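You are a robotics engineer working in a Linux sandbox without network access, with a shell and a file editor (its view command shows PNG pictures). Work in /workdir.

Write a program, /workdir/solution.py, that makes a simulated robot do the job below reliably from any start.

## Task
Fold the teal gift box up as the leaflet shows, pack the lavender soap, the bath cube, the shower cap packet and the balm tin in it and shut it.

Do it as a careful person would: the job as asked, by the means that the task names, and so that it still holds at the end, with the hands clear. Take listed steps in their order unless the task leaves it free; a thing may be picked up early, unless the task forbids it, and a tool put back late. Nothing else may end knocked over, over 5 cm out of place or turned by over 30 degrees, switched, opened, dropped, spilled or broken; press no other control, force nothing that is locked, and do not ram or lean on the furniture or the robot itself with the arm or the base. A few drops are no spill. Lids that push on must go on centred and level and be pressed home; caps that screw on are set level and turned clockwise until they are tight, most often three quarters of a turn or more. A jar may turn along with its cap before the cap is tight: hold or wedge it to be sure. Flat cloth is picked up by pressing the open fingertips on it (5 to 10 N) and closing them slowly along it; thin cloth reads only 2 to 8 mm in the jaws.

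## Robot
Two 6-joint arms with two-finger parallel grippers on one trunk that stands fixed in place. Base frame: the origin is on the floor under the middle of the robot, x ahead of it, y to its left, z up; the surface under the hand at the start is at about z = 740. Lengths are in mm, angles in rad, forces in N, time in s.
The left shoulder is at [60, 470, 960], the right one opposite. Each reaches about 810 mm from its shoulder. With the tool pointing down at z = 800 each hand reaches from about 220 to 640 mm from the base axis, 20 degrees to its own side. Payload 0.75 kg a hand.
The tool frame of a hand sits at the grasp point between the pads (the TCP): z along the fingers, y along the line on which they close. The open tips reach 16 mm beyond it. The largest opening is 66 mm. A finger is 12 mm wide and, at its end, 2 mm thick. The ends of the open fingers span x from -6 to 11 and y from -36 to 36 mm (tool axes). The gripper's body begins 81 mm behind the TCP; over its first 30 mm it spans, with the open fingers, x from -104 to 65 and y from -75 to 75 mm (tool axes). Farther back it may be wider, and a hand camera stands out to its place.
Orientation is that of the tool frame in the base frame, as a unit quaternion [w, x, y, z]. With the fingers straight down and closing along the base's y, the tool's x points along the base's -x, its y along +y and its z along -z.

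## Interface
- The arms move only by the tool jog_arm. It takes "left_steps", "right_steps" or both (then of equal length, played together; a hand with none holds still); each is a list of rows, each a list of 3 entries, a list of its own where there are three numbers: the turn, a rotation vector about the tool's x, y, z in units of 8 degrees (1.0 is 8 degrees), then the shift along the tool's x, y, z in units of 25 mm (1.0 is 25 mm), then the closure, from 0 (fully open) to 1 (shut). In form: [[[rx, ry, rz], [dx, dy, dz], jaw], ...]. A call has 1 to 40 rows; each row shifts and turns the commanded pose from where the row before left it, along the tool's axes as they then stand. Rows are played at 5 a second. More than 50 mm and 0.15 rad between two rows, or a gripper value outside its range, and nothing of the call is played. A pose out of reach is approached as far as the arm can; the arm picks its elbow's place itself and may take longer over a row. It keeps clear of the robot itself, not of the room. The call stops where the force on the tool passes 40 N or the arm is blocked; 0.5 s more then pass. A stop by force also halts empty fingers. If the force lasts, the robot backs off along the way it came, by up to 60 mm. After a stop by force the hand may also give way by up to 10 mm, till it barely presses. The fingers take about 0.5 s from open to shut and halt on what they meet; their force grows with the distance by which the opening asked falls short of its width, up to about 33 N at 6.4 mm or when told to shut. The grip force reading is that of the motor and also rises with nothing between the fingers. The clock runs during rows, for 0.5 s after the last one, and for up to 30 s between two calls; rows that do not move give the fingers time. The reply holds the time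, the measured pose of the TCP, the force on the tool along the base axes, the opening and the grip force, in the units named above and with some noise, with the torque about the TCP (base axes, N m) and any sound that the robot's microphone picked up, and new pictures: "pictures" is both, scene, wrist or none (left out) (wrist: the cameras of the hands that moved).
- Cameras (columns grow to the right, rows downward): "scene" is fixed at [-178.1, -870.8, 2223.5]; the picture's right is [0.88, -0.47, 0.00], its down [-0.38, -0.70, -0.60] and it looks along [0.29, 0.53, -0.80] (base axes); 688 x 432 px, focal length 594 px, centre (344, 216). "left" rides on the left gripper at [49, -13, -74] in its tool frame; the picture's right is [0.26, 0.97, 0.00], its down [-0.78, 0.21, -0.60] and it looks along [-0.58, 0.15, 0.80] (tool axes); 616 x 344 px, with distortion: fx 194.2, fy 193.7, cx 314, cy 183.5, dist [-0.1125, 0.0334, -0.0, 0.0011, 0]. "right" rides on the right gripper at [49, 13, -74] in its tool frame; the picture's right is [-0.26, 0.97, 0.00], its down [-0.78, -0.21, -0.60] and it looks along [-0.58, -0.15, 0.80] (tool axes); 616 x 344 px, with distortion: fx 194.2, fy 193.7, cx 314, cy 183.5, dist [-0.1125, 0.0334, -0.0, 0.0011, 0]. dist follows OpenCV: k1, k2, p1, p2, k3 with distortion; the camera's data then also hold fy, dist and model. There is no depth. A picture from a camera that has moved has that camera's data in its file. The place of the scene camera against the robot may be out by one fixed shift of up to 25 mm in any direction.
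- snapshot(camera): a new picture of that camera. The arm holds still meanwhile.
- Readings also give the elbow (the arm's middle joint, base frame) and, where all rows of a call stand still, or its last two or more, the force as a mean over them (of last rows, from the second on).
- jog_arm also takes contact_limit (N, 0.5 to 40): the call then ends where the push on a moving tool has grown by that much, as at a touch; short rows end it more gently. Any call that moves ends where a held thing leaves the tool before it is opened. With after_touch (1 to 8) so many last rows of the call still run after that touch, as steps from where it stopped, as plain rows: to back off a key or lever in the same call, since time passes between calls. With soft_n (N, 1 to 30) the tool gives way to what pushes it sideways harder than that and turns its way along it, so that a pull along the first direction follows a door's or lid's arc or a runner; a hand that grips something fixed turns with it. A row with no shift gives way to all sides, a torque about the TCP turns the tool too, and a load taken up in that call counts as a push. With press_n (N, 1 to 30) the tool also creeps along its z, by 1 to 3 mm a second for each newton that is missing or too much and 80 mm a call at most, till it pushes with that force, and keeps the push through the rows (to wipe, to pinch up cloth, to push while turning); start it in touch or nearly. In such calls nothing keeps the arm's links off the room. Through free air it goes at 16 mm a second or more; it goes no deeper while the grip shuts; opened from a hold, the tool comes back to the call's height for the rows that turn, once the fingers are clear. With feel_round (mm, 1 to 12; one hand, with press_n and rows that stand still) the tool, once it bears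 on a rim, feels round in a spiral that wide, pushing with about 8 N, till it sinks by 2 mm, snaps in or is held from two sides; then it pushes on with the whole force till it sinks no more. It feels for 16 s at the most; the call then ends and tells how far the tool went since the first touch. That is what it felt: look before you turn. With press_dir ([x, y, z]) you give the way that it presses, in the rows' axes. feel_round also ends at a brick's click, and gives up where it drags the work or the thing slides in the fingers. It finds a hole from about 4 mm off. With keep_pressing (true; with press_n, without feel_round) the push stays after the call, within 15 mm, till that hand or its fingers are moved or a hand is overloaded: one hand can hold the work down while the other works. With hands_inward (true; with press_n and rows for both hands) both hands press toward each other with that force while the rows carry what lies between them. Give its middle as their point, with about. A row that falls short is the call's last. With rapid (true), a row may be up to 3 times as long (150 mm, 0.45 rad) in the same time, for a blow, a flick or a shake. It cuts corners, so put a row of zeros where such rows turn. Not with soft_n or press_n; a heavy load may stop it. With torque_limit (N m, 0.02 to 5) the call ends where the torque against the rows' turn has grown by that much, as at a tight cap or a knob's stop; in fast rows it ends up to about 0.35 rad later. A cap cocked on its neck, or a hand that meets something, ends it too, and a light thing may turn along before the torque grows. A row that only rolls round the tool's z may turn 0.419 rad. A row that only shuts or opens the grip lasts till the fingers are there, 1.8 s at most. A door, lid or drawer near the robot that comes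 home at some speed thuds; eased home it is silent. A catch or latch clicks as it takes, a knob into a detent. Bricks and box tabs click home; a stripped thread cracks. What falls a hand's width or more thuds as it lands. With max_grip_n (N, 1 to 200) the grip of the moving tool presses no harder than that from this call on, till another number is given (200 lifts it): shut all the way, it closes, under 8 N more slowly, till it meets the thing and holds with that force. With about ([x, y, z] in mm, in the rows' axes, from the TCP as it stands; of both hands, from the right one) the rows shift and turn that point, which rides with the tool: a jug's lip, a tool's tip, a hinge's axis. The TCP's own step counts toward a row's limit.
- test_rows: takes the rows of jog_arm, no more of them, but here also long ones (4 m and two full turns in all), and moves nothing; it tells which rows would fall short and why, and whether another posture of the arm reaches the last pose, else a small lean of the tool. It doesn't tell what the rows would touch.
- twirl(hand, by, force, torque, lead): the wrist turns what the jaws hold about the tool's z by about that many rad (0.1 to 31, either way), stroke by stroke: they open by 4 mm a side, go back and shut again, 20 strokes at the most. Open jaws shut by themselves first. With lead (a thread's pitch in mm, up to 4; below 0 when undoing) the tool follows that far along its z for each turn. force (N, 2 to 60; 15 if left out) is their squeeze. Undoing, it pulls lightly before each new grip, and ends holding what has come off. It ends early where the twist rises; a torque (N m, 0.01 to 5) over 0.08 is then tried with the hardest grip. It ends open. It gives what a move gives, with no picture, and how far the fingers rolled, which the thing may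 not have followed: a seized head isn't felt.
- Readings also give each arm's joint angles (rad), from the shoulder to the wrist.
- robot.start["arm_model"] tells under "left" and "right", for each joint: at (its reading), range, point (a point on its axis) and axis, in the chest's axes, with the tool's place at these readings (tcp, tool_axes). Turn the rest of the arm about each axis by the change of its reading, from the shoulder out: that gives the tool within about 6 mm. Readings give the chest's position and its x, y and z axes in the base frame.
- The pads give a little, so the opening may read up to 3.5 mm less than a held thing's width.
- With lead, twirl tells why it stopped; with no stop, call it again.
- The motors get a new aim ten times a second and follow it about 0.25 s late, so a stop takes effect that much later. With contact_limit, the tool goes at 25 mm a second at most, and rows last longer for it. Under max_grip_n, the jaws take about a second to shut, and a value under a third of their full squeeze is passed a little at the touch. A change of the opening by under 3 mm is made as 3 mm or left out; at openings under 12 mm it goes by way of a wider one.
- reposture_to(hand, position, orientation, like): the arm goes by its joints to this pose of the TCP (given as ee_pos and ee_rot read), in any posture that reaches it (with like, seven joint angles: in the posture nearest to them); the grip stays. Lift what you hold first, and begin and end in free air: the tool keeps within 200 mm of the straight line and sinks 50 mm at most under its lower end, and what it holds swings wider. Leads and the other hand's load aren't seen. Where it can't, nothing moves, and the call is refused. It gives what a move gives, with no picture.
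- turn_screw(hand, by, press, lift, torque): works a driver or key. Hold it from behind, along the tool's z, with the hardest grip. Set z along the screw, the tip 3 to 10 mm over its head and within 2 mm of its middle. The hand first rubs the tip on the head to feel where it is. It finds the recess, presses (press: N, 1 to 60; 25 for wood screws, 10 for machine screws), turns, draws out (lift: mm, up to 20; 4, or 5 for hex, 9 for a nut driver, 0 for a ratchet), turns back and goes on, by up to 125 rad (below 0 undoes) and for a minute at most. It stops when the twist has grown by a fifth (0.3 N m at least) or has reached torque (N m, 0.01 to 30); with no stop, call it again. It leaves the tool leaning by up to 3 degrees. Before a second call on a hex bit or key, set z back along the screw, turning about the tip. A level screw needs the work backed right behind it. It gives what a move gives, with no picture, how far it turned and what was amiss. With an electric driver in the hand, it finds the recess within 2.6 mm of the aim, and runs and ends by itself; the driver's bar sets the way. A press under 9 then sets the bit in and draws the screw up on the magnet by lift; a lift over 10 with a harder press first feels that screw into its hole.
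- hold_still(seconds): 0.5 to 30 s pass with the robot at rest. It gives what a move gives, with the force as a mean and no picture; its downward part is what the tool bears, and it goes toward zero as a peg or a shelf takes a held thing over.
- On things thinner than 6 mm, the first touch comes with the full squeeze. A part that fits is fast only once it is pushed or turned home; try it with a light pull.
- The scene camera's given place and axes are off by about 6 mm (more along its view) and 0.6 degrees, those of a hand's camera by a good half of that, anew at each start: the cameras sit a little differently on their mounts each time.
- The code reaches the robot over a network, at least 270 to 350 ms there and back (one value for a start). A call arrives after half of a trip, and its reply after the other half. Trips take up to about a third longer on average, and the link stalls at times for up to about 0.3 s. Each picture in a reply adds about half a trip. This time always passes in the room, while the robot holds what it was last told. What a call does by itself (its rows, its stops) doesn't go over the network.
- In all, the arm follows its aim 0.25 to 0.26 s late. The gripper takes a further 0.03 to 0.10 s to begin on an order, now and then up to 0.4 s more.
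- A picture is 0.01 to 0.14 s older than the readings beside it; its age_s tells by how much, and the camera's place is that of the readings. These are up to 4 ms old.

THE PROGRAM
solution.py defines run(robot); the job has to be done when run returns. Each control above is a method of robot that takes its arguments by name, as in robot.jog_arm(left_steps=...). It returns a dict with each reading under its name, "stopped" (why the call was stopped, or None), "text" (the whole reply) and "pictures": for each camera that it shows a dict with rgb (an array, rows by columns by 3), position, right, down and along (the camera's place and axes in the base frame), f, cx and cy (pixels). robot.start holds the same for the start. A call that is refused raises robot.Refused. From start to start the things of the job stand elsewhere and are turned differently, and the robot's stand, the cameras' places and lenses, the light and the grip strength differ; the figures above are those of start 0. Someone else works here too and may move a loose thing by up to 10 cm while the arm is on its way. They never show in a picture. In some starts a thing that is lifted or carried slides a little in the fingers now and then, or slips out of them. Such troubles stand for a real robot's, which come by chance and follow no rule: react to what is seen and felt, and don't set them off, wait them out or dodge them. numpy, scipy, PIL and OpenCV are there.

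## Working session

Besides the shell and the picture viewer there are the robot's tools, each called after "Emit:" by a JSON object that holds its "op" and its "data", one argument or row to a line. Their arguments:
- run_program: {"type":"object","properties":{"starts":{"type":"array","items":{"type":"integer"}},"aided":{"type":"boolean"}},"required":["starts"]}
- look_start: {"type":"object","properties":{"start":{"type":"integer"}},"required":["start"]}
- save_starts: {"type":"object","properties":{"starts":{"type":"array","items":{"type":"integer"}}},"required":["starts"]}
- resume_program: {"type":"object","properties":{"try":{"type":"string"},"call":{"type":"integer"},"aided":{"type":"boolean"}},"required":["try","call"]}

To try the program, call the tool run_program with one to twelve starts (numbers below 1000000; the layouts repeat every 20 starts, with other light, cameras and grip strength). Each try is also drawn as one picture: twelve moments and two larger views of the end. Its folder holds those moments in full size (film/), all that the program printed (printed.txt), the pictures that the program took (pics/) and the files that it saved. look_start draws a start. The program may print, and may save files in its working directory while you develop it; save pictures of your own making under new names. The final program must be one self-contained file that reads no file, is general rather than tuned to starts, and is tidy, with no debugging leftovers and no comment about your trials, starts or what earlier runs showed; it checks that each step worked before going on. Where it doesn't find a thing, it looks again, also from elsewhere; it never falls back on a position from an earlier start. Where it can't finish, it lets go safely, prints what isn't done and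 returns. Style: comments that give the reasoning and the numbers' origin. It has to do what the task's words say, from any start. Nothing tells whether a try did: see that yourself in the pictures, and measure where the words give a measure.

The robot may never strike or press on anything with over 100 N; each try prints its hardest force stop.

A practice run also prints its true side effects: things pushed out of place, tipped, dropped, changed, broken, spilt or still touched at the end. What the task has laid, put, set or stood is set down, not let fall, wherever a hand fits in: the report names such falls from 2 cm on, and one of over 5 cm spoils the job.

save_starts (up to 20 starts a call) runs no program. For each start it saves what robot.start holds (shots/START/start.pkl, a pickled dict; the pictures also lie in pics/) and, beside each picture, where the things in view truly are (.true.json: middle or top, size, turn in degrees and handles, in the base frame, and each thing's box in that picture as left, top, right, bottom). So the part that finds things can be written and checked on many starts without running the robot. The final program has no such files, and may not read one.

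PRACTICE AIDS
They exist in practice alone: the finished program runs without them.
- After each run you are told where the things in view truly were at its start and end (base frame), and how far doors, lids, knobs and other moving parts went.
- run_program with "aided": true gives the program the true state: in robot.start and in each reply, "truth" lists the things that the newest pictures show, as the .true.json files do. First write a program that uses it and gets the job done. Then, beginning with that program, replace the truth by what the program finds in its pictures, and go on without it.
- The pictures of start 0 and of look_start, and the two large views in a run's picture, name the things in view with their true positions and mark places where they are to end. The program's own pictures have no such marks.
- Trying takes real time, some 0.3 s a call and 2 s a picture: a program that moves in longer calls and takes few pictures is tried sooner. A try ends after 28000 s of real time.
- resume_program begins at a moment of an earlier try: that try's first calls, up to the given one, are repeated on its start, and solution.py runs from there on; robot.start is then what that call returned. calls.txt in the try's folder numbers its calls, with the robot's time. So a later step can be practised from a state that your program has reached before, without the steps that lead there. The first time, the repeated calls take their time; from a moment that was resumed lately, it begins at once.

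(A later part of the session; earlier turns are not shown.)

```bash
cd /workdir; cat src/70_fold.py
```

```text
# --------------------------------------------------------------------------
# Folding
# --------------------------------------------------------------------------
UP = np.array([0, 0, 1.0])
TRAVEL_Z = TABLE_Z + 95     # fingertips pass over standing walls at this height
PRESS = 20.0                # N on the tip that holds the card; it must not slide under a pinch of half that
LEVEL = -deg(CARD / OPEN)   # roll of a hand with one tip on the card and one on the table
WIDTHS = {'side': 52, 'wing': 44.5, 'flap': 44.4, 'top': 56}        # from the crease to the free edge


KEPT, DWELL = 0.59, 12.0     # share of a fold that this card keeps, once it has been held for so many seconds


def pinched_at(tips, fingers, camera_side):
    """The pose, in the flat blank's frame, of a hand that has the card between its tips."""
    R = tool_axes(fingers, camera_side)
    return frame(R, np.r_[tips, CARD / 2] - R @ TIP)


def joint_room(arm, poses):
    """Least distance (rad) of the joints from their limits along a course."""
    q, room = USUAL_WRIST, np.inf
    for T in poses:
        q = arm.joints(T, q)
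        if q is None:
            return -np.inf
        room = min(room, (q - Q_LOW).min(), (Q_HIGH - q)[2:].min())
    return room


class Crease:
    """A crease that lies on the table, and the poses of a hand that works across it at `place` along it."""

    def __init__(self, box, name, arm, place, lean):
        _, point, axis, _ = PANELS[name]
        self.arm, self.width = arm, WIDTHS[name.rstrip('+-')]
        along = np.abs(axis)
        R = box.pose[:3, :3]
        self.hinge = apply(box.pose, point * (1 - along) + along * place)
        self.axis, self.out = R @ axis, R @ np.cross(UP, axis)
        toward = self.axis * np.sign(self.axis @ (SHOULDER[arm.name] - self.hinge))
        self.axes = tool_axes(-UP * np.cos(rad(lean)) - toward * np.sin(rad(lean)), toward)

    def radial(self, angle):
        return self.out * np.cos(rad(angle)) + UP * np.sin(rad(angle))

    def foot(self, inset):
        """The place on the card, `inset` behind the crease, where the inner fingertip stands."""
        return self.hinge - self.out * inset + UP * CARD / 2

    def pinch(self, inset, roll, width):
        """The hand rolled the way the panel folds; its 2 mm thick tip then stands on its outer corner."""
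        return tips_at(rotm(self.axis * rad(roll)) @ self.axes, self.foot(inset) + UP * 1.8 * np.sin(rad(roll)),
                       self.out, width)

    def pushing(self, angle, gap=0.0):
        """The open hand upright, its outer finger 13 mm over the panel's edge and `gap` off it."""
        tip = self.hinge + self.radial(angle) * self.width - self.radial(max(angle, 90)) * 13
        tip += self.radial(max(angle, 90) - 90) * (CARD / 2 + gap)
        tip[2] = max(tip[2], TABLE_Z + 3)
        return tips_at(self.axes, tip, -self.out, OPEN)

    def across(self, T):
        return T[:3, 1] * np.sign(T[:3, 1] @ self.out)

    def roll_of(self, T):
        return deg(np.arcsin(self.across(T)[2]))


class Folder(Station):
    def take_sides(self):
        lid_left = self.box.pose[1, 1] > 0
        self.front, self.back = (self.arms[h] for h in (HANDS[::-1] if lid_left else HANDS))
        self.near = -1 if lid_left else 1       # sign of the box's x on the robot's side

    def station(self, x, y):
        """The box square to the robot, `y` toward the hand that works its front."""
        return on_table(x, y * self.front.side, np.pi if self.near > 0 else 0)

    def named(self, part, near):
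        return part + ('+' if (self.near > 0) == near else '-')

    # -- getting about ------------------------------------------------------
    def drawn_back(self, T):
        """The pose at travel height from which the hand comes down to T: back along its lean, away from the other hand."""
        along = self.box.pose[:3, 1]
        slant = np.clip(T[:3, 2] @ along / T[2, 2], -0.7, 0.7)
        return shifted(T, (UP + along * slant) * max(0, TRAVEL_Z - apply(T, TIP)[2]))

    def rise(self, path):
        if path.end[2].any():
            path.to(push=0, rows=2).by(UP * 6, rows=2)
        return path.to(self.drawn_back(path.end[0]), speed=100)

    def go_over(self, arm, T, opening, short=0.0):
        """Up, across and down to `short` mm above T."""
        if not arm.aim_known:
            self.play(self.rise(Path(arm)))
            self.regain_aim(arm)
        T = shifted(T, UP * short)
        self.play(self.rise(Path(arm)).swing(self.drawn_back(T), opening).to(T, speed=90), learn=True)

    def park(self, *arms):
        arms = [arm for arm in arms if apart(arm.goal, rest_pose(arm.name))[0] > 5]
        if arms:
            self.let_go(*arms)
            self.rest(*arms)

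    def hold(self, arm, x, y, lean, press=14.0, opening=OPEN):
        """Both fingertips on the card at (x, y) of the box; the hand leans to its own side."""
        own = self.box.pose[:3, 1] * (1 if arm is self.back else -1)
        R = tool_axes(-UP * np.cos(rad(lean)) - own * np.sin(rad(lean)), own)
        T = tips_at(R, apply(self.box.pose, (x, y, CARD)))
        self.go_over(arm, T, opening, short=6)
        self.play(Path(arm).to(T, rows=2).to(push=-UP * press, rows=3))

    def let_go(self, *arms):
        self.play(*[self.rise(Path(arm)) for arm in arms])

    # -- moving the blank ---------------------------------------------------
    def drag(self, goal):
        self.hold(self.front, 0, -40 if self.box.angles['ear_f+'] < 20 else -120, 25, press=7)
        self.hold(self.back, 0, 170, 25, press=7)
        paths = []
        start = self.box.pose
        n = int(max(apart(start, goal)[0], 200 * apart(start, goal)[1]) / 8) + 2
        for arm in (self.front, self.back):
            path, grip = Path(arm), inv(start) @ arm.goal
            for u in np.arange(1, n + 1) / n:
                T = blend(start, goal, u) @ grip
                way = unit(T[:3, 3] - path.end[0][:3, 3])
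                path.to(T, push=7 * (0.4 * way - UP), rows=1)
            paths.append(path.to(push=-7 * UP, rows=1))
        self.play(*paths)
        self.let_go(self.front, self.back)
        self.box = self.box.but(pose=goal)

    def bring(self, x, y):
        goal = self.station(x, y)
        for _ in range(4):
            distance, angle = apart(self.box.pose, goal)
            if distance < 12 and angle < rad(4):
                return
            self.park(self.front, self.back)
            self.drag(goal)
            self.see('dragged')
        raise Failed('the blank would not slide')

    # -- creases that lie on the table ---------------------------------------
    def pinch_move(self, path, force):
        """A panel that flips over feels to the robot like a thing lost from the grip; that is no reason to stop."""
        try:
            self.play(path, max_grip_n=force)
        except Stopped:
            if 'left the tool' not in (self.reply['stopped'] or ''):
                raise

    def lift_from_flat(self, arm, c, bias):
        """Pinch between the panel's edge and a tip pressed on the card behind the crease, and roll the hand.

        The 2 mm edge is only met if both tips stand firm, so the roll is set by its reading first."""
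        inset, roll = OPEN - 5 - c.width, LEVEL - 0.5
        self.go_over(arm, c.pinch(inset, roll, OPEN), OPEN, short=6)
        self.settle(arm)
        self.play(Path(arm).to(c.pinch(inset, roll, OPEN), rows=2).to(push=-PRESS * UP, rows=3))
        for _ in range(2):
            miss = LEVEL + bias - c.roll_of(arm.pose)
            if abs(miss) > 0.3:
                roll = np.clip(roll + 1.3 * miss, LEVEL - 3, LEVEL + 3)
                self.play(Path(arm).to(c.pinch(inset, roll, OPEN), rows=1))
        span = inset + c.width
        self.pinch_move(Path(arm).to(c.pinch(inset, roll, span), opening=span - 8, rows=3), 7)
        print('   catch cmd %.1f roll %.1f w %.1f' % (roll, c.roll_of(arm.pose), arm.width))
        if arm.width > span - 6:
            span = arm.width
            self.pinch_move(Path(arm).to(c.pinch(inset, 9, span), opening=span - 10, push=-PRESS * UP, at=c.foot(inset), speed=50)
                            .to(c.pinch(inset, 36, span - 4), opening=span - 16, speed=100), 7)
        # Open with the inner tip in its place, and lift the fingers off before the hand rolls back.
        T = shifted(arm.goal, c.across(arm.goal) * (OPEN - arm.width) / 2)
        path = Path(arm).to(T, opening=OPEN, rows=int((OPEN - arm.width) / 15) + 2).to(push=0, rows=2)
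        path.by(UP * 5, rows=1).by(UP * 22 - c.out * 8, speed=100)
        self.play(path.to(shifted(c.pinch(25, 0, OPEN), UP * (TRAVEL_Z - TABLE_Z)), speed=150), max_grip_n=200)

    def sweep(self, arm, c, angle, peak):
        """Carry a panel whose edge is off the table on to `peak`, with one finger that follows the edge's arc."""
        self.go_over(arm, c.pushing(angle, 9), OPEN)
        path = Path(arm)
        for a in np.linspace(angle, peak, int((peak - angle) / 9) + 2):
            # The crease resists with about 2 N at the edge, and the soft arm has to be told so.
            force = 1 + a / 90
            path.to(c.pushing(a), push=c.radial(max(a, 90) + 90) * force, speed=45)
        if peak > 170:
            path.to(push=-UP * 8, rows=2)
        self.play(path)
        self.robot.hold_still(seconds=DWELL)
        self.debug('peak', arm)
        path = Path(arm)
        for a in np.linspace(peak, min(peak, 100), 5):
            path.to(c.pushing(a, 1), push=0, speed=80)
        self.play(self.rise(path.to(c.pushing(min(peak, 90), 20), speed=80)))

    def standing(self, name):
        return self.box.angles[name] + (self.box.angles['inner'] if name == 'top' else 0)

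    def start_crease(self, arm, name, place, lean, least=12):
        for attempt in range(8):
            angle = self.standing(name)
            if angle > least:
                return
            self.lift_from_flat(arm, Crease(self.box, name, arm, place, lean), (0.2, 0.6, -0.2)[attempt % 3] + angle / 3)
            self.see('pinched')
        raise Failed('the %s would not come off the table' % name)

    def crease(self, arm, name, rest, place, lean, held_at):
        """Fold a flat panel so far over that it springs back to `rest` degrees, while the other hand holds its parent."""
        holder = self.front if arm is self.back else self.back
        self.park(holder)
        self.start_crease(arm, name, place, lean)
        self.hold(holder, *held_at, 40, opening=40)
        for extra in (0, 5, 10, 15):
            self.sweep(arm, Crease(self.box, name, arm, place, lean), self.standing(name), min(rest / KEPT + extra, 178))
            self.see('swept')
            if self.standing(name) > rest - 3:
                return
        raise Failed('the %s would not fold' % name)

    # -- panels that stand clear of the table ---------------------------------
    def course(self, panel, grasp, *states):
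        """Poses of a hand that has `grasp` on a panel while the creases go from state to state."""
        poses, last = [], {**self.box.angles, **states[0]}
        for state in states:
            new = {**last, **state}
            for u in np.linspace(0, 1, int(sum(abs(new[n] - last[n]) for n in new) / 8) + 2)[1:]:
                poses.append(self.box.but({n: last[n] + (new[n] - last[n]) * u for n in new}).frames()[panel] @ grasp)
            last = new
        return poses

    def take_by_faces(self, arm, T, opening=34):
        self.go_over(arm, shifted(T, -T[:3, 2] * 35), opening)
        self.play(Path(arm).to(T).to(opening=0, rows=3), max_grip_n=200)
        print('   grip', arm.width)

    def lead(self, arm, poses, speed=180, release=None):
        path = Path(arm)
        for T in poses:
            path.to(T, speed)
        if release:
            path.to(opening=release, rows=3).by(-path.end[0][:3, 2] * 35, speed=80)
        self.play(path)

    def twist_ear(self, arm, name, peak):
        """The hand leans so that its wrist is on the crease's axis and need not travel."""
        s, end = (1 if name[-1] == '+' else -1), (1 if name[4] == 'b' else -1)
        upright = {'side' + name[-1]: 89}
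        grasps = [pinched_at((s * 131, end * 112), (-s, end * 0.15, 0), (0, flip, 0)) for flip in (1, -1)]
        grasp = max(grasps, key=lambda g: joint_room(arm, self.course(name, g, upright, {name: peak})))
        there = self.course(name, grasp, upright, {name: peak})
        self.take_by_faces(arm, there[0])
        self.lead(arm, there)
        self.robot.hold_still(seconds=DWELL)
        self.debug('twisted', arm)
        self.lead(arm, self.course(name, grasp, {**upright, name: peak}, {name: KEPT * peak}), release=34)

    def fold_ear(self, arm, name, rest):
        extra = 0
        for _ in range(4):
            if self.box.angles[name] > rest - 4:
                return
            self.twist_ear(arm, name, min(rest / KEPT + extra, 172))
            extra += 6
            self.see('ear')
        raise Failed('the %s would not fold' % name)

    # -- the double front wall ----------------------------------------------------
    def at_front(self, y, z, slope, width, x=0.0, slant=0.0):
        """The hand from the front, `slope` degrees down, with its lower fingertip at (y, z) of the box."""
        R = tool_axes((slant, np.cos(rad(slope)), -np.sin(rad(slope))), (self.near, 0, 0))
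        return self.box.pose @ tips_at(R, (x, y, z), (0, 1, 1), width)

    def raise_front(self, arm):
        """Slip a finger under the inner wall's raised edge and carry both walls up and over."""
        edge = apply(inv(self.box.pose) @ self.box.frames()['inner'], (0, -187.5, 0))
        radius, angle = np.hypot(edge[1] + 79.5, edge[2]), deg(np.arctan2(edge[2], -79.5 - edge[1]))
        self.go_over(arm, self.at_front(edge[1] - 10, max(edge[2] - 22, 3), 40, OPEN), OPEN)
        path = Path(arm).to(self.at_front(edge[1] + 13, max(edge[2] - 18, 3), 40, OPEN), speed=40)
        arc = []
        for a in np.arange(angle + 3, 90, 6):
            r = np.interp(a, (angle, 40, 90), (radius - 16, 88, 86))
            arc.append(self.at_front(-79.5 - r * np.cos(rad(a)), r * np.sin(rad(a)), 40, OPEN))
            path.to(arc[-1], push=self.box.pose[:3, :3] @ (0, np.sin(rad(a)), np.cos(rad(a))) * 1.5, speed=50)
        self.play(path)
        self.debug('front up', arm)
        path = Path(arm)
        for T in arc[::-2][:4]:
            path.to(T, push=0, speed=70)
        self.play(path.to(self.at_front(-185, 50, 40, OPEN), speed=80))

    def bend_inner(self, arm):
        """Nothing stops the front wall at upright, so the inner wall is bent in the fingers; the table stops the rest."""
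        grasp = pinched_at((0, -168), (-0.2 * self.near, 1, 0), (self.near, 0, 0))
        peak = {'front': 20, 'top': 20, 'inner': 105}
        there = self.course('inner', grasp, {}, peak)
        self.take_by_faces(arm, there[0], 44)
        self.lead(arm, there, 120)
        self.robot.hold_still(seconds=DWELL)
        self.debug('bent', arm)
        self.lead(arm, self.course('inner', grasp, peak, {'front': 38, 'top': 8, 'inner': 58}), 120, release=34)

    def nutcracker(self, front, top, inner):
        """Pose and opening with the upper tip on the inner wall's outside and the lower one on the front wall's.

        The free edge must stay beyond the upper tip: on the pad it would stick."""
        frames = Box(np.eye(4), {'front': front, 'top': top, 'inner': inner}).frames()
        upper = apply(frames['inner'], (0, -172, 0))
        slope = max(front + (top + inner) / 2 - 90, 30)
        closing = np.array([0, np.sin(rad(slope)), np.cos(rad(slope))])
        normal = frames['front'][:3, 2]
        width = (upper - apply(frames['front'], (0, -100, 0))) @ normal / (closing @ normal)
        width = np.interp(front, (45, 58), (46, width))
        return self.at_front(*(upper - closing * width)[1:], slope, width, -66 * self.near, 0.21 * self.near), width

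    def roll_front(self, arm):
        """Push the front wall upright with the lower finger and roll the inner wall over with the upper one."""
        forward = self.box.pose[:3, 1]
        state = np.array([self.box.angles[n] for n in ('front', 'top', 'inner')])
        T, width = self.nutcracker(*state)
        self.go_over(arm, shifted(T, -forward * 25), width)
        path = Path(arm).to(T)
        for goal, tag in (((58, 6, 86), 0), ((72, 6, 80), 0), ((91, 6, 74), 'up'), ((90, 8, 105), 'level'), ((89, 15, 135), 'mid'), ((89, 55, 125), 'down')):
            for now in np.linspace(state, goal, 6)[1:]:
                T, width = self.nutcracker(*now)
                path.to(T, opening=width - 1, speed=50)
            state = goal
            if tag:
                self.pinch_move(path, 15)
                self.debug(tag, arm)
                path = Path(arm)
        self.pinch_move(Path(arm).to(opening=0, rows=3), 200)
        self.debug('squeezed', arm)

    def press_tabs(self, clamp, arm):
        """The narrow top only folds flat, and drives the tabs into their slots, under a push from above."""
        self.let_go(arm)
        R = tool_axes((0, -np.sin(rad(54)), -np.cos(rad(54))), (0, 0, -1))
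        wall = apply(inv(self.box.pose) @ clamp.pose, TIP)[1]
        at = apply(self.box.pose, (42 * self.near, wall + 2, 57))
        T = frame(self.box.pose[:3, :3] @ R, at - self.box.pose[:3, :3] @ R @ (11, 0, 2))
        back = self.box.pose[:3, 1]
        self.play(Path(arm).swing(shifted(T, back * 100 + UP * 45), 10).to(shifted(T, back * 30 + UP * 12), 90)
                  .to(shifted(T, UP * 10)), learn=True)
        self.play(Path(arm).to(T, rows=2).to(push=-UP * 8, at=at, rows=2))
        self.pinch_move(Path(clamp).wait(2), 6)
        self.debug('touch', arm)
        for force in (16, 22, 27):
            self.play(Path(arm).to(push=-UP * force, at=at, rows=3))
            self.debug('press %d' % force, arm)
        self.play(Path(arm).to(push=0, rows=4).by(UP * 10).by(back * 100 + UP * 35, 90))
        self.play(self.rise(Path(clamp).to(push=0, rows=2).to(opening=30, rows=3)), max_grip_n=200)

    # -- the leaflet's steps ----------------------------------------------------
    def fold_sides(self):
        self.bring(400, 45)
        self.crease(self.front, self.named('side', False), 91, -55, 8, (45 * self.near, 62))
        self.crease(self.front, self.named('side', True), 91, -55, 0, (-40 * self.near, 62))

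    def fold_front_ears(self):
        self.park(self.front)
        self.hold(self.back, 0, 115, 40)
        for near in (False, True):
            self.fold_ear(self.front, self.named('ear_f', near), 87)

    def fold_back_ears(self):
        self.bring(385, -15)
        self.park(self.back)
        self.hold(self.front, 0, -115, 40)
        for near in (False, True):
            self.fold_ear(self.back, self.named('ear_b', near), 93)

    def fold_front(self):
        self.bring(390, 45)
        self.park(self.front)
        self.hold(self.back, 0, 55, 40, opening=16)
        self.start_crease(self.front, 'top', 0, 0, 10)
        self.raise_front(self.front)
        self.see('raised')

    def fold_front1(self):
        self.park(self.back)
        self.bend_inner(self.front)
        self.see('bent')

    def fold_front2(self):
        self.park(self.front)
        self.hold(self.back, 0, 55, 40, opening=16)
        self.roll_front(self.front)

    def fold_front3(self):
        self.press_tabs(self.front, self.back)
        self.see('rolled')
```

```bash
cd /workdir; cat src/10_geom.py src/15_body.py src/20_motion.py
```

```text
import numpy as np
import cv2
from scipy.optimize import least_squares
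from scipy.spatial.transform import Rotation

rad, deg = np.radians, np.degrees
HANDS = ('left', 'right')
TABLE_Z = 740.0


class Failed(Exception):
    """A step could not be done; the text says which."""


# --------------------------------------------------------------------------
# Rigid transforms (4 x 4, mm)
# --------------------------------------------------------------------------
def Rx(a):
    c, s = np.cos(a), np.sin(a)
    return np.array([[1, 0, 0], [0, c, -s], [0, s, c]])


def Ry(a):
    c, s = np.cos(a), np.sin(a)
    return np.array([[c, 0, s], [0, 1, 0], [-s, 0, c]])


def Rz(a):
    c, s = np.cos(a), np.sin(a)
    return np.array([[c, -s, 0], [s, c, 0], [0, 0, 1]])


def rotm(v):
    return cv2.Rodrigues(np.asarray(v, float))[0]


def rotvec(R):
    return Rotation.from_matrix(R).as_rotvec()


def frame(R=None, p=(0, 0, 0)):
    T = np.eye(4)
    T[:3, 3] = p
    if R is not None:
        T[:3, :3] = R
    return T


def inv(T):
    return frame(T[:3, :3].T, -T[:3, :3].T @ T[:3, 3])


def apply(T, P):
    return np.asarray(P, float) @ T[:3, :3].T + T[:3, 3]


def twist(x):
    """Small motion from six numbers: turn (mrad), shift (mm)."""
    return frame(rotm(np.asarray(x[:3]) / 1000), x[3:6])


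def untwist(T):
    return np.r_[rotvec(T[:3, :3]) * 1000, T[:3, 3]]


def shifted(T, d):
    return frame(T[:3, :3], T[:3, 3] + np.asarray(d, float))


def blend(A, B, u):
    R = A[:3, :3] @ rotm(rotvec(A[:3, :3].T @ B[:3, :3]) * u)
    return frame(R, A[:3, 3] + (B[:3, 3] - A[:3, 3]) * u)


def apart(A, B):
    """Distance (mm) and angle (rad) between two poses."""
    cos = (np.trace(A[:3, :3].T @ B[:3, :3]) - 1) / 2
    return np.linalg.norm(A[:3, 3] - B[:3, 3]), np.arccos(np.clip(cos, -1, 1))


def unit(v):
    v = np.asarray(v, float)
    return v / (np.linalg.norm(v, axis=-1, keepdims=True) + 1e-12)


def wrap(a):
    return (a + np.pi) % (2 * np.pi) - np.pi


def yaw_of(T):
    return np.arctan2(T[1, 0], T[0, 0])


def on_table(x, y, yaw):
    return frame(Rz(yaw), (x, y, TABLE_Z))


# --------------------------------------------------------------------------
# Arm kinematics.  Lengths and ranges are those of robot.start["arm_model"],
# turned back to zero angles; the unused third joint is left out.
# --------------------------------------------------------------------------
UPPER_ARM = np.array([59.5, 0, 300.0])
FOREARM, WRIST_TO_TCP = 300.0, 199.8
Q_LOW = np.array([-3.054, -1.815, 0.035, -3.054, -1.832, -3.054])
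Q_HIGH = np.array([3.054, 1.2217, 3.106, 3.054, 2.199, 3.054])
SHOULDER = {'left': np.array([60.0, 470, 960]), 'right': np.array([60.0, -470, 960])}
JOINT_SIGN = {'left': np.array([-1, 1, 1, -1, 1, -1]), 'right': np.ones(6)}
DOWN = np.diag([-1.0, 1, -1])


def chain(hand, q):
    """A point on each joint's axis, the axes, and the tool's pose."""
    R0 = Rz(q[0])
    R1 = R0 @ Ry(q[1])
    R2 = R1 @ Ry(q[2])
    R3 = R2 @ Rz(q[3])
    R4 = R3 @ Ry(q[4])
    R5 = R4 @ Rz(q[5])
    S = SHOULDER[hand]
    E = S + R1 @ UPPER_ARM
    W = E + R2[:, 2] * FOREARM
    axes = np.array([R0[:, 2], R0[:, 1], R0[:, 1], R2[:, 2], R3[:, 1], R4[:, 2]])
    return np.array([S, S, E, W, W, W]), axes, frame(R5, W + R5[:, 2] * WRIST_TO_TCP)


def fk(hand, q):
    return chain(hand, q)[2]


def levers(hand, q):
    """Motion of the TCP (mm) per rad of each joint, 3 x 6."""
    points, axes, T = chain(hand, q)
    return np.cross(axes, T[:3, 3] - points).T


def ik(hand, T, near):
    """Elbow-up joint angles for a pose, with the wrist nearest to `near`; None beyond reach."""
    W = T[:3, 3] - WRIST_TO_TCP * T[:3, 2] - SHOULDER[hand]
    r = np.hypot(W[0], W[1])
    upper, kink = np.hypot(UPPER_ARM[0], UPPER_ARM[2]), np.arctan2(UPPER_ARM[0], UPPER_ARM[2])
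    cos = (r * r + W[2] ** 2 - upper ** 2 - FOREARM ** 2) / (2 * upper * FOREARM)
    if abs(cos) > 1:
        return None
    bend = np.arccos(cos)
    q0 = np.arctan2(W[1], W[0])
    q1 = np.arctan2(r, W[2]) - np.arctan2(FOREARM * np.sin(bend), upper + FOREARM * cos) - kink
    M = (Rz(q0) @ Ry(q1 + bend + kink)).T @ T[:3, :3]
    a, b, c = np.arctan2(M[1, 2], M[0, 2]), np.arccos(np.clip(M[2, 2], -1, 1)), np.arctan2(M[2, 1], -M[2, 0])
    wrists = [near[3:] + wrap(np.array(w) - near[3:]) for w in ([a, b, c], [a + np.pi, -b, c + np.pi])]
    return np.r_[q0, q1, bend + kink, min(wrists, key=lambda w: np.abs(w - near[3:]).sum())]


def in_range(q, margin=0.0):
    return q is not None and bool(np.all(q >= Q_LOW + margin) and np.all(q <= Q_HIGH - margin))


def gravity_torque(hand, q):
    """Rough load on each joint (N m) from typical link masses (kg); it sets friction and sag."""
    points, axes, T = chain(hand, q)
    S, E, W = points[1:4]
    links = [(0.8, S + (E - S) * 0.7, 1), (0.32, E + (W - E) * 0.35, 2), (0.41, E + (W - E) * 0.83, 3),
             (0.12, W + T[:3, 2] * 45, 4), (0.85, W + T[:3, 2] * 105 - T[:3, 0] * 25, 5)]
    torque = np.zeros(6)
    for mass, centre, last in links:
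        arm = (centre - points)[:last + 1]
        torque[:last + 1] += 9.81e-3 * mass * (arm[:, 0] * axes[:last + 1, 1] - arm[:, 1] * axes[:last + 1, 0])
    return torque



# --------------------------------------------------------------------------
# The gripper's shape, as blocks (x0, x1, y0, y1, z0, z1) in the tool frame.
# Sizes are the stated ones, filled in from pictures of one hand by the other.
# --------------------------------------------------------------------------
OPEN = 66.0
TIP = np.array([2.5, 0, 15.7])      # middle of the line between the fingertips
TIP_HALF = 4.5                      # half the width of a fingertip
BODY = [(-18, 35, -75, 75, -110, -75),      # rail
        (35, 68, -35, 35, -100, -70),       # camera
        (-125, -30, -25, 25, -160, -100),   # bracket opposite the camera
        (-30, 30, -35, 35, -240, -110)]     # wrist
FINGER = [(-3, 8, 0, 4, 8, 15.7), (-8, 13, 0, 9, -5, 8), (-15, 20, 0, 16, -22, -5), (-27, 32, 0, 27, -75, -22)]
PLATFORM = np.array([(-400, 180, -680, 680, 770, 830)], float)      # the plate that the arms stand on


def gripper_blocks(width, fingers=True):
    blocks = list(BODY)
    for x0, x1, y0, y1, z0, z1 in FINGER if fingers else []:
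        blocks += [(x0, x1, width / 2 + y0, width / 2 + y1, z0, z1), (x0, x1, -width / 2 - y1, -width / 2 - y0, z0, z1)]
    return np.array(blocks, float)


def block_points(blocks):
    grid = np.stack(np.meshgrid(*[(0, 0.5, 1)] * 3), -1).reshape(-1, 3)
    return (blocks[:, None, ::2] + grid * (blocks[:, None, 1::2] - blocks[:, None, ::2])).reshape(-1, 3)


def gap_to_blocks(points, blocks):
    """Least distance from points to blocks; below zero inside one."""
    d = np.maximum(blocks[:, ::2] - points[:, None], points[:, None] - blocks[:, 1::2])
    return (np.linalg.norm(np.maximum(d, 0), axis=2) + np.minimum(d.max(2), 0)).min()


def gap_between_hands(A, width_a, B, width_b):
    a, b = gripper_blocks(width_a), gripper_blocks(width_b)
    return min(gap_to_blocks(apply(inv(B) @ A, block_points(a)), b), gap_to_blocks(apply(inv(A) @ B, block_points(b)), a))


def tool_axes(fingers, camera_side):
    """Orientation with the fingers along one direction and the hand's camera toward another."""
    z = unit(fingers)
    x = unit(np.asarray(camera_side, float) - z * (z @ camera_side))
    return np.array([x, np.cross(z, x), z]).T


def tips_at(R, point, toward=(0, 0, 0), width=0.0):
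    """Pose that has the fingertips' lower corners around `point`.

    With `toward`, one fingertip is at the point and the other lies `width` off on that side."""
    side = np.sign(R[:, 1] @ toward) * width / 2
    return frame(R, np.asarray(point, float) + R[:, 1] * side - R @ TIP + (0, 0, TIP_HALF * abs(R[2, 0])))


# --------------------------------------------------------------------------
# Motion.  All poses here are true ones: the readings plus the joint offsets
# that the calibration finds.
# --------------------------------------------------------------------------
STIFFNESS = np.array([43.0, 265, 227, 10, 37, 10])     # N m / rad of the joints
ROW_TIME = 0.2
USUAL_WRIST = np.array([0, 0, 0, 0, 1.2, 0])
NO_LOAD = np.zeros(6)


class Stopped(Failed):
    """The robot cut a move short."""


class Arm:
    def __init__(self, name, reply):
        self.name = name
        self.side = np.sign(SHOULDER[name][1])
        self.offset = np.zeros(6)       # true minus read joint angles
        self.mount = np.eye(4)          # true camera against the camera as given
        self.trim = np.zeros(6)         # learnt rest error of the joints
        self.read(reply)
        self.opening = OPEN             # what the fingers were last told
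        self.forget_aim()

    def forget_aim(self):
        """After a stop the motors' aim is only known to lie near the readings."""
        self.aim, self.goal, self.load, self.aim_known = self.q.copy(), self.pose, NO_LOAD, False

    def read(self, reply):
        coarse = np.array(reply[self.name + '_joint angles'])[[0, 1, 3, 4, 5, 6]] * JOINT_SIGN[self.name]
        # The position is given more finely than the angles, so it corrects them.
        J = levers(self.name, coarse)
        miss = np.array(reply[self.name + '_ee_pos']) - fk(self.name, coarse)[:3, 3]
        self.q = coarse + J.T @ np.linalg.solve(J @ J.T + 1e4 * np.eye(3), miss)
        self.width = reply[self.name + '_width']
        self.felt = np.array(reply[self.name + '_ft_force'])

    @property
    def pose(self):
        return fk(self.name, self.q + self.offset)

    def joints(self, T, near=None):
        """Joint readings at which the tool truly has pose T."""
        q = ik(self.name, T, (self.q if near is None else near) + self.offset)
        return None if q is None else q - self.offset

    def aim_for(self, q, way, load):
        """The aim that brings the soft joints to q, moving in direction `way` (-1..1 each), under a load.

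        Sag and dead band (mrad) were fitted to the rest errors after free moves."""
        g = gravity_torque(self.name, q)
        sag = np.array([0, 2.7 * g[1] + 1, 4, 8.5 * g[3], 4 * g[4], 0]) / 1000
        band = np.array([2.5, 6.5 + 1.5 * abs(g[1]), 7.5, 3.3, 5.2, 5]) / 1000
        points, axes, T = chain(self.name, q + self.offset)
        torque = np.cross(axes, T[:3, 3] - points) @ load[:3] + axes @ load[3:]
        return np.clip(q - sag - self.trim + way * band + torque / 1000 / STIFFNESS, Q_LOW + 0.003, Q_HIGH - 0.003)


class Path:
    """Way points for one hand; a step is (pose, opening, load), and one step makes one row."""

    def __init__(self, arm):
        self.arm = arm
        self.steps = []
        self.end = (arm.goal, arm.opening, arm.load)

    def to(self, T=None, speed=60.0, opening=None, push=None, at=None, rows=None):
        """Straight on to T, at `speed` mm/s (a rad of turn counts as 200 mm).

        `push` is the force (N) that the hand is to put on the work by then, at the point `at`."""
        A, opening0, load0 = self.end
        T = A if T is None else T
        opening = opening0 if opening is None else opening
        load = load0
        if push is not None:
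            lever = T[:3, :3] @ TIP if at is None else at - T[:3, 3]
            load = np.r_[np.zeros(3) + push, np.cross(lever, np.zeros(3) + push)]
        length, angle = apart(A, T)
        n = rows or max(1, int(np.ceil(max(length, 200 * angle) / (speed * ROW_TIME))))
        for u in np.arange(1, n + 1) / n:
            self.steps.append((blend(A, T, u), opening0 + (opening - opening0) * u, load0 + (load - load0) * u))
        self.end = self.steps[-1]
        return self

    def by(self, shift, speed=60.0, **more):
        return self.to(shifted(self.end[0], shift), speed, **more)

    def wait(self, rows):
        return self.to(rows=rows)

    def swing(self, T, opening=None, speed=170.0):
        """On to T along a line that is straight in the joints, for long moves in free air."""
        arm = self.arm
        q0, q1 = ik(arm.name, self.end[0], arm.q), ik(arm.name, T, USUAL_WRIST)
        if q1 is None:
            raise Failed('the %s hand cannot reach %s' % (arm.name, T[:3, 3].round()))
        n = int(np.abs((q1 - q0) * [550, 550, 400, 200, 200, 150]).max() / (speed * ROW_TIME)) + 1
        for u in np.arange(1, n + 1) / n:
            self.to(fk(arm.name, q0 + (q1 - q0) * u), opening=opening, push=0, rows=1)
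        return self


class Rig:
    def __init__(self, robot):
        self.robot = robot
        self.reply = robot.start
        self.arms = {h: Arm(h, robot.start) for h in HANDS}

    def take(self, reply):
        self.reply = reply
        for arm in self.arms.values():
            arm.read(reply)

    def regain_aim(self, arm):
        """Rows count from the motors' aim; one absolute move, in free air, makes it known."""
        if not arm.aim_known:
            T = fk(arm.name, arm.aim)
            x, y, z, w = Rotation.from_matrix(T[:3, :3]).as_quat()
            like = np.insert(arm.aim * JOINT_SIGN[arm.name], 2, 0.0)
            self.take(self.robot.reposture_to(hand=arm.name, position=T[:3, 3].tolist(), orientation=[w, x, y, z],
                                              like=like.tolist()))
            arm.aim_known = True

    def aims(self, path, rows):
        """Joint aims and openings for a path, drawn out to `rows` rows."""
        arm = path.arm
        steps = path.steps + [path.end] * (rows - len(path.steps))
        q, way, out = arm.q, np.zeros(6), []
        for T, opening, load in steps:
            new = arm.joints(T, q)
            if not in_range(new):
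                raise Failed('the %s hand cannot reach %s' % (arm.name, T[:3, 3].round()))
            way = np.clip(way + (new - q) / 0.002, -1, 1)
            q = new
            out.append((arm.aim_for(q, way, load), opening))
        # Two rows let the joints arrive; the last takes the friction lead off, so they do not creep on.
        return out + [out[-1]] * 2 + [(arm.aim_for(q, 0, load), opening)], q, way

    def play(self, *paths, learn=False, **options):
        """Play paths of one or both hands together."""
        rows = max(len(p.steps) for p in paths)
        plans = [self.aims(p, rows) for p in paths]
        table = []      # per row, the row of each hand
        last = [p.arm.aim for p in paths]
        for k in range(rows + 3):
            new = [plan[0][k] for plan in plans]
            moves = [apart(fk(p.arm.name, a), fk(p.arm.name, b)) for p, a, (b, _) in zip(paths, last, new)]
            parts = int(max(max(d / 45, a / 0.135) for d, a in moves)) + 1     # limits of one row
            for i in range(parts):
                line = []
                for p, a, (b, opening) in zip(paths, last, new):
                    D = inv(fk(p.arm.name, a + (b - a) * i / parts)) @ fk(p.arm.name, a + (b - a) * (i + 1) / parts)
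                    line.append([(deg(rotvec(D[:3, :3])) / 8).tolist(), (D[:3, 3] / 25).tolist(),
                                 float(np.clip(1 - opening / OPEN, 0, 1))])
                table.append(line)
            last = [b for b, _ in new]
        for part in np.array_split(np.arange(len(table)), (len(table) + 39) // 40):
            steps = {p.arm.name + '_steps': [table[k][i] for k in part] for i, p in enumerate(paths)}
            self.take(self.robot.jog_arm(**steps, **options))
            if self.reply['stopped'] or any('out of reach' in key for key in self.reply):
                for p in paths:
                    p.arm.forget_aim()
                    p.arm.opening = p.arm.width
                raise Stopped('a move was cut short: %s' % (self.reply['stopped'] or 'out of reach'))
        for p, (aims, q, way) in zip(paths, plans):
            arm = p.arm
            arm.aim = aims[-1][0]
            arm.goal, arm.opening, arm.load = p.end
            if learn:
                arm.trim += 0.2 * np.clip(arm.q - q, -0.01, 0.01) * (np.abs(way) > 0.99)

    def settle(self, *arms, within=1.2, tries=4):
        """Nudge hands that stand in free air until the readings are on the goal."""
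        for _ in range(tries):
            off = [a for a in arms if apart(a.pose, a.goal)[0] > within]
            if not off:
                break
            self.play(*[Path(a).wait(1) for a in off], learn=True)
```

```bash
cd /workdir; cat src/30_box.py src/40_vision.py src/50_calib.py src/60_eyes.py
```

```text
# --------------------------------------------------------------------------
# The box, as rigid panels on hinges.  Box frame: origin on the table under
# the middle of the floor, +y toward the lid.  Outlines (mm) were measured on
# the flat blank; names end in + or - for the side in x.
# --------------------------------------------------------------------------
CARD = 1.9


def _panels():
    def both(half):
        return half + [(-x, y) for x, y in half[::-1]]

    # name: (parent, point on the hinge, axis about which it folds up, outline)
    table = {
        'floor': (None, (0, 0), (1, 0), both([(96, -79.5), (96, 79.5)])),
        'front': ('floor', (0, -79.5), (-1, 0), both([(95.5, -131.5), (95.5, -79.5)])),
        'top': ('front', (0, -131.5), (-1, 0), both([(94, -136.5), (94, -131.5)])),
        'inner': ('top', (0, -136.5), (-1, 0), both([(91, -187.5), (93.7, -136.5)])),
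        'back': ('floor', (0, 79.5), (1, 0), both([(95.5, 79.5), (95.5, 131.5)])),
        'lid': ('back', (0, 131.5), (1, 0), both([(93, 131.5), (93, 283.6)])),
        'flap': ('lid', (0, 283.6), (1, 0), both([(88.2, 283.6), (76.6, 328)])),
    }
    for s, tag in ((1, '+'), (-1, '-')):
        def mirrored(points):
            return [(s * x, y) for x, y in points][::s]

        table['side' + tag] = ('floor', (96 * s, 0), (0, -s), mirrored([(96, -77), (148, -77), (148, 77), (96, 77)]))
        table['ear_f' + tag] = ('side' + tag, (122 * s, -77), (-1, 0), mirrored(
            [(98, -137.8), (136.6, -137.8), (146.6, -117.6), (146.6, -77), (98, -77)]))
        table['ear_b' + tag] = ('side' + tag, (122 * s, 77), (1, 0), mirrored(
            [(98, 77), (146.6, 77), (146.6, 113.7), (136.6, 133.8), (98, 133.8)]))
        table['wing' + tag] = ('lid', (93 * s, 208), (0, -s), mirrored(
            [(93, 135.6), (108.2, 141.2), (123, 157.8), (137.5, 184.8), (137.5, 261.1), (93, 278.8)]))
    return {name: (parent, np.r_[point, CARD / 2], np.r_[axis, 0.0], np.array(outline, float))
            for name, (parent, point, axis, outline) in table.items()}


PANELS = _panels()
NAMES = list(PANELS)
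CREASES = NAMES[1:]


class Box:
    """Pose of the floor and the angle (degrees) of each crease."""

    def __init__(self, pose, angles=None):
        self.pose = pose
        self.angles = dict.fromkeys(CREASES, 0.0)
        self.angles.update(angles or {})

    def but(self, changes=None, pose=None):
        return Box(self.pose if pose is None else pose, {**self.angles, **(changes or {})})

    def frames(self):
        """For each panel, the transform from its place in the flat blank to the base frame."""
        out = {'floor': self.pose}
        for name in CREASES:
            parent, point, axis, _ = PANELS[name]
            R = rotm(axis * rad(self.angles[name]))
            out[name] = out[parent] @ frame(R, point - R @ point)
        return out


def _edge_samples(step=6.0):
    """Points along the panels' rims: panel, point, outward direction, and whether it is a hinge."""
    rows = []
    hinges = [(NAMES.index(n), NAMES.index(PANELS[n][0]), PANELS[n][1][:2], PANELS[n][2][:2]) for n in CREASES]
    for i, name in enumerate(NAMES):
        outline = PANELS[name][3]
        for a, b in zip(outline, np.roll(outline, -1, 0)):
            length = np.linalg.norm(b - a)
            if length < 8:
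                continue
            d = (b - a) / length
            mate = -1
            for child, parent, point, axis in hinges:
                if i in (child, parent) and abs(d @ axis) > 0.999 and abs((a - point) @ [-d[1], d[0]]) < 0.1:
                    mate = child + parent - i
            for u in np.linspace(3, length - 3, int(length / step) + 1):
                p = a + d * u
                tab = name == 'inner' and p[1] < -187 and 36 < abs(p[0]) < 72
                rows.append((i, p[0], p[1] - 2 * tab, d[1], -d[0], mate))
    rows = np.array(rows)
    zero = np.zeros((len(rows), 1))
    return rows[:, 0].astype(int), np.hstack([rows[:, 1:3], zero + CARD / 2]), np.hstack([rows[:, 3:5], zero]), \
        rows[:, 5].astype(int)


RIM_PANEL, RIM_POINT, RIM_OUT, RIM_MATE = _edge_samples()


def panel_hits(frames, origin, rays):
    """Distance along each ray to each panel (inf where it misses), rays x panels."""
    out = np.full((len(rays), len(NAMES)), np.inf)
    for i, name in enumerate(NAMES):
        back = inv(frames[name])
        o, d = apply(back, origin), rays @ back[:3, :3].T
        t = (CARD / 2 - o[2]) / np.where(np.abs(d[:, 2]) < 1e-9, 1e-9, d[:, 2])
        p = o[:2] + t[:, None] * d[:, :2]
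        outline = PANELS[name][3]
        edge = np.roll(outline, -1, 0) - outline
        normal = np.c_[edge[:, 1], -edge[:, 0]]
        inside = np.all(p @ normal.T <= (outline * normal).sum(1), 1) & (t > 0)
        out[inside, i] = t[inside]
    return out


# --------------------------------------------------------------------------
# Pictures
# --------------------------------------------------------------------------
class View:
    """One picture with its camera; `pose` is the camera's (x right, y down, z along)."""

    def __init__(self, name, data):
        self.name = name
        self.rgb = data['rgb']
        self.f = np.array([data['f'], data.get('fy', data['f'])])
        self.centre = np.array([data['cx'], data['cy']]) - 0.5     # pixel middles are whole numbers
        self.dist = np.array(data.get('dist', np.zeros(5)), float)
        U, _, V = np.linalg.svd(np.array([data['right'], data['down'], data['along']]).T)
        self.given = self.pose = frame(U @ V, data['position'])
        image = self.rgb.astype(np.float32)
        self.red, self.green = image[..., 0].copy(), image[..., 1].copy()
        r, g, b = cv2.split(cv2.GaussianBlur(image, (0, 0), 0.7))
        teal = (g - r > 0.25 * g + 5) & (b > 0.6 * g) & (b < 1.45 * g)
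        dark = (np.maximum(np.maximum(r, g), b) < 70) & ~teal       # the robot
        self.teal, self.dark = teal.astype(np.float32), dark.astype(np.float32)
        self.light = 1 - self.teal - self.dark

    def project(self, P, pose=None):
        """Pixels of points, and which of them are in the picture."""
        X = apply(inv(self.pose if pose is None else pose), P)
        z = np.maximum(X[..., 2], 1e-3)
        x, y = X[..., 0] / z, X[..., 1] / z
        r2 = x * x + y * y
        k1, k2, p1, p2, k3 = self.dist
        gain = 1 + r2 * (k1 + r2 * (k2 + r2 * k3))
        uv = np.stack([x * gain + 2 * p1 * x * y + p2 * (r2 + 2 * x * x),
                       y * gain + p1 * (r2 + 2 * y * y) + 2 * p2 * x * y], -1) * self.f + self.centre
        size = np.array(self.rgb.shape[1::-1])
        return np.clip(uv, -1e4, 1e4), (X[..., 2] > 10) & np.all((uv > 1) & (uv < size - 2), -1)

    def sample(self, image, uv, outside=0.0):
        uv = uv.astype(np.float32)
        if uv.ndim == 2:
            return self.sample(image, uv[:, None], outside)[:, 0]
        return cv2.remap(image, uv[..., 0], uv[..., 1], cv2.INTER_LINEAR, borderValue=outside)


class Rims:
    """The rim points of a box that a view should show, and where the picture has them."""

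    def __init__(self, view, box, reach, pose=None):
        pose = view.pose if pose is None else pose
        frames = box.frames()
        F = np.array([frames[n] for n in NAMES])[RIM_PANEL]
        P = np.einsum('nij,nj->ni', F[:, :3, :3], RIM_POINT) + F[:, :3, 3]
        out, face = np.einsum('nij,nj->ni', F[:, :3, :3], RIM_OUT), F[:, :3, 2]
        along = np.cross(face, out)
        ray = P - pose[:3, 3]
        depth = np.linalg.norm(ray, axis=1)
        # `away` is across the line of sight and off the panel; the outer of the card's two faces makes the edge.
        away = unit(np.cross(along, ray))
        away *= np.where((away * out).sum(1) < 0, -1, 1)[:, None]
        lift = np.sign((face * away).sum(1)) * CARD / 2
        P = P + face * lift[:, None]
        pixel = depth / view.f[0]
        hits = panel_hits(frames, pose[:3, 3], unit(P + away * (2.5 * pixel)[:, None] - pose[:3, 3]))
        hidden = panel_hits(frames, pose[:3, 3], unit(P - away * (1.5 * pixel)[:, None] - pose[:3, 3]))
        hidden[np.arange(len(P)), RIM_PANEL] = np.inf
        uv, seen = view.project(P, pose)
        keep = seen & np.isinf(hits.min(1)) & (hidden.min(1) > depth - 4)
        self.view, self.panel = view, RIM_PANEL[keep]
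        self.local = RIM_POINT[keep] + np.outer(lift[keep], [0, 0, 1])
        P, uv = P[keep], uv[keep]
        tangent = unit(view.project(P + along[keep] * 0.5, pose)[0] - uv)
        n = np.c_[tangent[:, 1], -tangent[:, 0]]
        self.normal = n * np.sign(((view.project(P + away[keep] * 0.5, pose)[0] - uv) * n).sum(1))[:, None]
        self.expected = len(P)
        self.found = uv
        if len(P):
            self.search(uv, reach)

    def search(self, uv, reach):
        """Look along each normal for the step from teal to a light background."""
        view = self.view
        s = np.arange(-reach - 3, reach + 3.01, 0.5)
        line = uv[:, None] + s[None, :, None] * self.normal[:, None]
        red = view.sample(view.red, line, np.nan)
        fits = (view.sample(view.teal, line)[:, :-12] > 0.5) & (view.sample(view.light, line)[:, 12:] > 0.5)
        step = np.nan_to_num(red[:, 8:-4] - red[:, 4:-8])
        s = s[6:-6]
        k = np.argmax(step * fits * np.exp(-0.5 * (s / reach) ** 2), 1)
        i = np.arange(len(k))
        good = fits[i, k] & (step[i, k] > 25) & (k > 0) & (k < len(s) - 1)
        k = np.clip(k, 1, len(s) - 2)
        a, b, c = step[i, k - 1], step[i, k], step[i, k + 1]
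        # Blur draws the step 0.2 px into the darker card.
        d = s[k] + 0.5 * np.clip(0.5 * (a - c) / np.minimum(a - 2 * b + c, -1e-6), -1, 1) + 0.2
        self.found = (uv + d[:, None] * self.normal)[good]
        self.panel, self.local, self.normal = self.panel[good], self.local[good], self.normal[good]

    def misses(self, frames, pose=None):
        """Pixels by which the model's rims lie outside those found."""
        F = np.array([frames[n] for n in NAMES])[self.panel]
        P = np.einsum('nij,nj->ni', F[:, :3, :3], self.local) + F[:, :3, 3]
        return ((self.view.project(P, pose)[0] - self.found) * self.normal).sum(1)


def locate_camera(view, box, reaches):
    """Camera pose that lays the box's rims on the picture, its weight matrix, and the points that agree."""
    pose, frames = view.pose, box.frames()
    loose = np.array([100, 100, 100, 20, 20, 20.0])     # mrad, mm: only there to keep poor views solvable
    for reach in reaches:
        rims = Rims(view, box, reach, pose)
        if len(rims.found) < 25:
            return pose, np.zeros((6, 6)), 0
        fit = least_squares(lambda x: np.r_[rims.misses(frames, pose @ twist(x)), x / loose * reach / 10],
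                            np.zeros(6), loss='cauchy', f_scale=reach / 6, x_scale=loose, max_nfev=12)
        pose = pose @ twist(fit.x)
    return pose, fit.jac[:-6].T @ fit.jac[:-6], int((np.abs(fit.fun[:-6]) < 0.7).sum())


def find_blank(views, cell=4.0):
    """Rough pose of the flat blank: its outline is tried at every turn against the teal on the table."""
    xs, ys = np.arange(-100, 1000, cell), np.arange(-800, 800, cell)
    grid = np.stack([*np.meshgrid(xs, ys), np.full((len(ys), len(xs)), TABLE_Z)], -1)
    vote = np.zeros(grid.shape[:2], np.float32)
    for view in views:
        uv, seen = view.project(grid)
        vote += seen * view.sample(view.teal - view.light, uv) * (1.0 if view.name == 'scene' else 0.3)
    half, best = int(370 / cell), (-np.inf,)
    vote = cv2.copyMakeBorder(vote, half, half, half, half, cv2.BORDER_CONSTANT, value=0)
    for yaw in rad(np.arange(0, 360, 3.0)):
        shape = np.zeros((2 * half + 1,) * 2, np.uint8)
        for *_, outline in PANELS.values():
            cv2.fillConvexPoly(shape, np.int32(np.round(outline @ Rz(yaw)[:2, :2].T / cell + half)), 1)
        shape = 2.0 * shape - cv2.dilate(shape, np.ones((13, 13)))      # -1 in a band around it
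        _, score, _, (i, j) = cv2.minMaxLoc(cv2.matchTemplate(vote, shape.astype(np.float32), cv2.TM_CCORR))
        best = max(best, (score, xs[i], ys[j], yaw))
    return on_table(*best[1:]), best[0] * cell ** 2



def fit_box(views, box, loose, slide=10.0, reaches=(10, 6, 3, 3)):
    """The box as the pictures show it, starting from a guess.

    `loose` gives the doubt (degrees) of each crease that may have moved, `slide` that of the box's place (mm).
    Returns the box and the doubts that remain, as (x, y, turn, creases...)."""
    names = list(loose)
    spread = np.r_[slide, slide, slide * 5, [loose[n] for n in names]]

    def varied(x):
        return box.but({n: box.angles[n] + d for n, d in zip(names, x[3:])},
                       box.pose @ frame(Rz(x[2] / 1000), (x[0], x[1], 0)))

    x = np.zeros(len(spread))
    for reach in reaches:
        rims = [Rims(view, varied(x), reach if view.name != 'scene' else max(reach / 2, 2.5)) for view in views]

        def errors(x):
            frames = varied(x).frames()
            return np.concatenate([r.misses(frames) for r in rims] + [x / spread * reach / 3])

        fit = least_squares(errors, x, loss='cauchy', f_scale=reach / 4, x_scale=spread, max_nfev=8)
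        x = fit.x
    return varied(x), np.sqrt(np.diag(np.linalg.inv(fit.jac.T @ fit.jac + np.diag(1e-3 / spread ** 2))))

# --------------------------------------------------------------------------
# Calibration.  The flat blank is a large target of known shape, so a few
# pictures of it give each arm's joint offsets and each camera's true mount.
# --------------------------------------------------------------------------
def rest_pose(hand):
    """Up and to the arm's own side, out of the other arm's way."""
    side = np.sign(SHOULDER[hand][1])
    return frame(Rz(-side * rad(35)) @ DOWN, (290, side * 330, 960))


def calibration_poses(hand, target, count):
    """Poses above the table that show `target` and tell most about the twelve unknowns of an arm."""
    side = np.sign(SHOULDER[hand][1])
    rng = np.random.default_rng(0)
    options = []
    while len(options) < 150:
        p = np.array([rng.uniform(310, 470), side * rng.uniform(-20, 260), rng.uniform(840, 900)])
        fingers = unit(target + np.r_[rng.uniform(-90, 90, 2), 0] - p)
        spin = rng.uniform(-np.pi, np.pi)
        T = frame(tool_axes(fingers, (np.cos(spin), np.sin(spin), 0)), p)
        q = ik(hand, T, USUAL_WRIST)
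        if fingers[2] < -0.68 and in_range(q, 0.2) and q[4] > 0.35 and abs(q[3]) < 1.3 and abs(q[5]) < 2:
            J = np.array([untwist(inv(T) @ fk(hand, q + d)) for d in np.eye(6) / 1000]).T
            options.append((q[5], T, np.hstack([J, np.eye(6)]) / np.array([2, 2, 2, 0.5, 0.5, 0.5])[:, None]))
    known = np.diag(1 / np.r_[[60.0] * 6, [6.0] * 3, [4.0] * 3] ** 2)
    chosen = []
    for _ in range(count):
        best = max(range(len(options)), key=lambda i: np.linalg.slogdet(known + options[i][2].T @ options[i][2])[1])
        chosen.append(options.pop(best))
        known = known + chosen[-1][2].T @ chosen[-1][2]
    return [T for _, T, _ in sorted(chosen, key=lambda c: c[0])]


def solve_calibration(shots, blank):
    """Offsets and mounts of both arms and the blank's pose, from (hand, joints, mount, camera in box frame, weight)."""
    # Spreads as stated for the robot: some degrees a joint; about 0.3 degrees and 4 mm a mount.
    spread = np.r_[np.tile(np.r_[[60.0] * 6, [5.0] * 3, [4.0] * 3], 2), 100, 50, 50]

    def unpack(x):
        pose = on_table(blank[0, 3] + x[25], blank[1, 3] + x[26], yaw_of(blank) + x[24] / 1000)
        return {h: (x[12 * i:12 * i + 6] / 1000, twist(x[12 * i + 6:12 * i + 12])) for i, h in enumerate(HANDS)}, pose

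    def errors(x):
        arms, pose = unpack(x)
        return [root @ untwist(inv(pose @ seen) @ fk(h, q + arms[h][0]) @ mount @ arms[h][1])
                for h, q, mount, seen, root in shots]

    fit = least_squares(lambda x: np.concatenate(errors(x) + [x / spread]), np.zeros(27), x_scale=spread,
                        loss='soft_l1', f_scale=2)
    return (*unpack(fit.x), np.array([np.linalg.norm(e) for e in errors(fit.x)]))


def weight_root(hessian):
    """Whitening for a camera pose: the picture's own doubt (1 px) plus that of the readings (1.5 mrad, 0.4 mm)."""
    cov = np.linalg.inv(hessian + 1e-6 * np.eye(6)) + np.diag([1.5, 1.5, 1.5, 0.4, 0.4, 0.4]) ** 2
    return np.linalg.cholesky(np.linalg.inv(cov)).T


class Station(Rig):
    """The robot together with what it knows about its cameras."""

    def __init__(self, robot):
        super().__init__(robot)
        self.scene_pose = None
        self.mounts = {h: inv(fk(h, self.arms[h].q)) @ View(h, self.picture(h)).given for h in HANDS}

    def picture(self, camera):
        return self.robot.snapshot(camera=camera)['pictures'][camera]

    def look(self, *cameras):
        """New pictures, with the cameras where they truly are."""
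        views = [View(name, self.picture(name)) for name in cameras]
        for view in views:
            if view.name != 'scene':
                arm = self.arms[view.name]
                view.q = ik(arm.name, view.given @ inv(self.mounts[arm.name]), arm.q)
                view.pose = fk(arm.name, view.q + arm.offset) @ self.mounts[arm.name] @ arm.mount
            elif self.scene_pose is not None:
                view.pose = self.scene_pose
        return views

    def rest(self, *arms):
        for arm in arms:
            self.regain_aim(arm)
        self.play(*[Path(arm).swing(rest_pose(arm.name), OPEN) for arm in arms], learn=True)

    def calibrate(self):
        self.rest(*self.arms.values())
        scene, = self.look('scene')
        blank, _ = find_blank([scene])
        shots = []
        for hand, arm in self.arms.items():
            for T in calibration_poses(hand, apply(blank, (0, 60, 0)), 7):
                self.play(Path(arm).swing(T), learn=True)
                view, = self.look(hand)
                start = blank if any(s[0] == hand for s in shots) else find_blank([view])[0]
                seen, hessian, count = locate_camera(view, Box(start), (35, 25, 15, 8, 4, 3))
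                if count > 60:
                    shots.append((hand, view.q, self.mounts[hand], inv(start) @ seen, weight_root(hessian)))
                    found, blank, misfit = solve_calibration(shots, blank)
                    arm.offset, arm.mount = found[hand]
                    arm.goal = arm.pose
            self.rest(arm)
        for hand, arm in self.arms.items():
            arm.offset, arm.mount = found[hand]
            arm.goal = arm.pose
        print('misfit', len(misfit), misfit.max(), 'blank', blank[:2, 3], deg(yaw_of(blank)))
        self.scene_pose = locate_camera(scene, Box(blank), (20, 12, 6, 3, 3))[0]
        return Box(blank)
```

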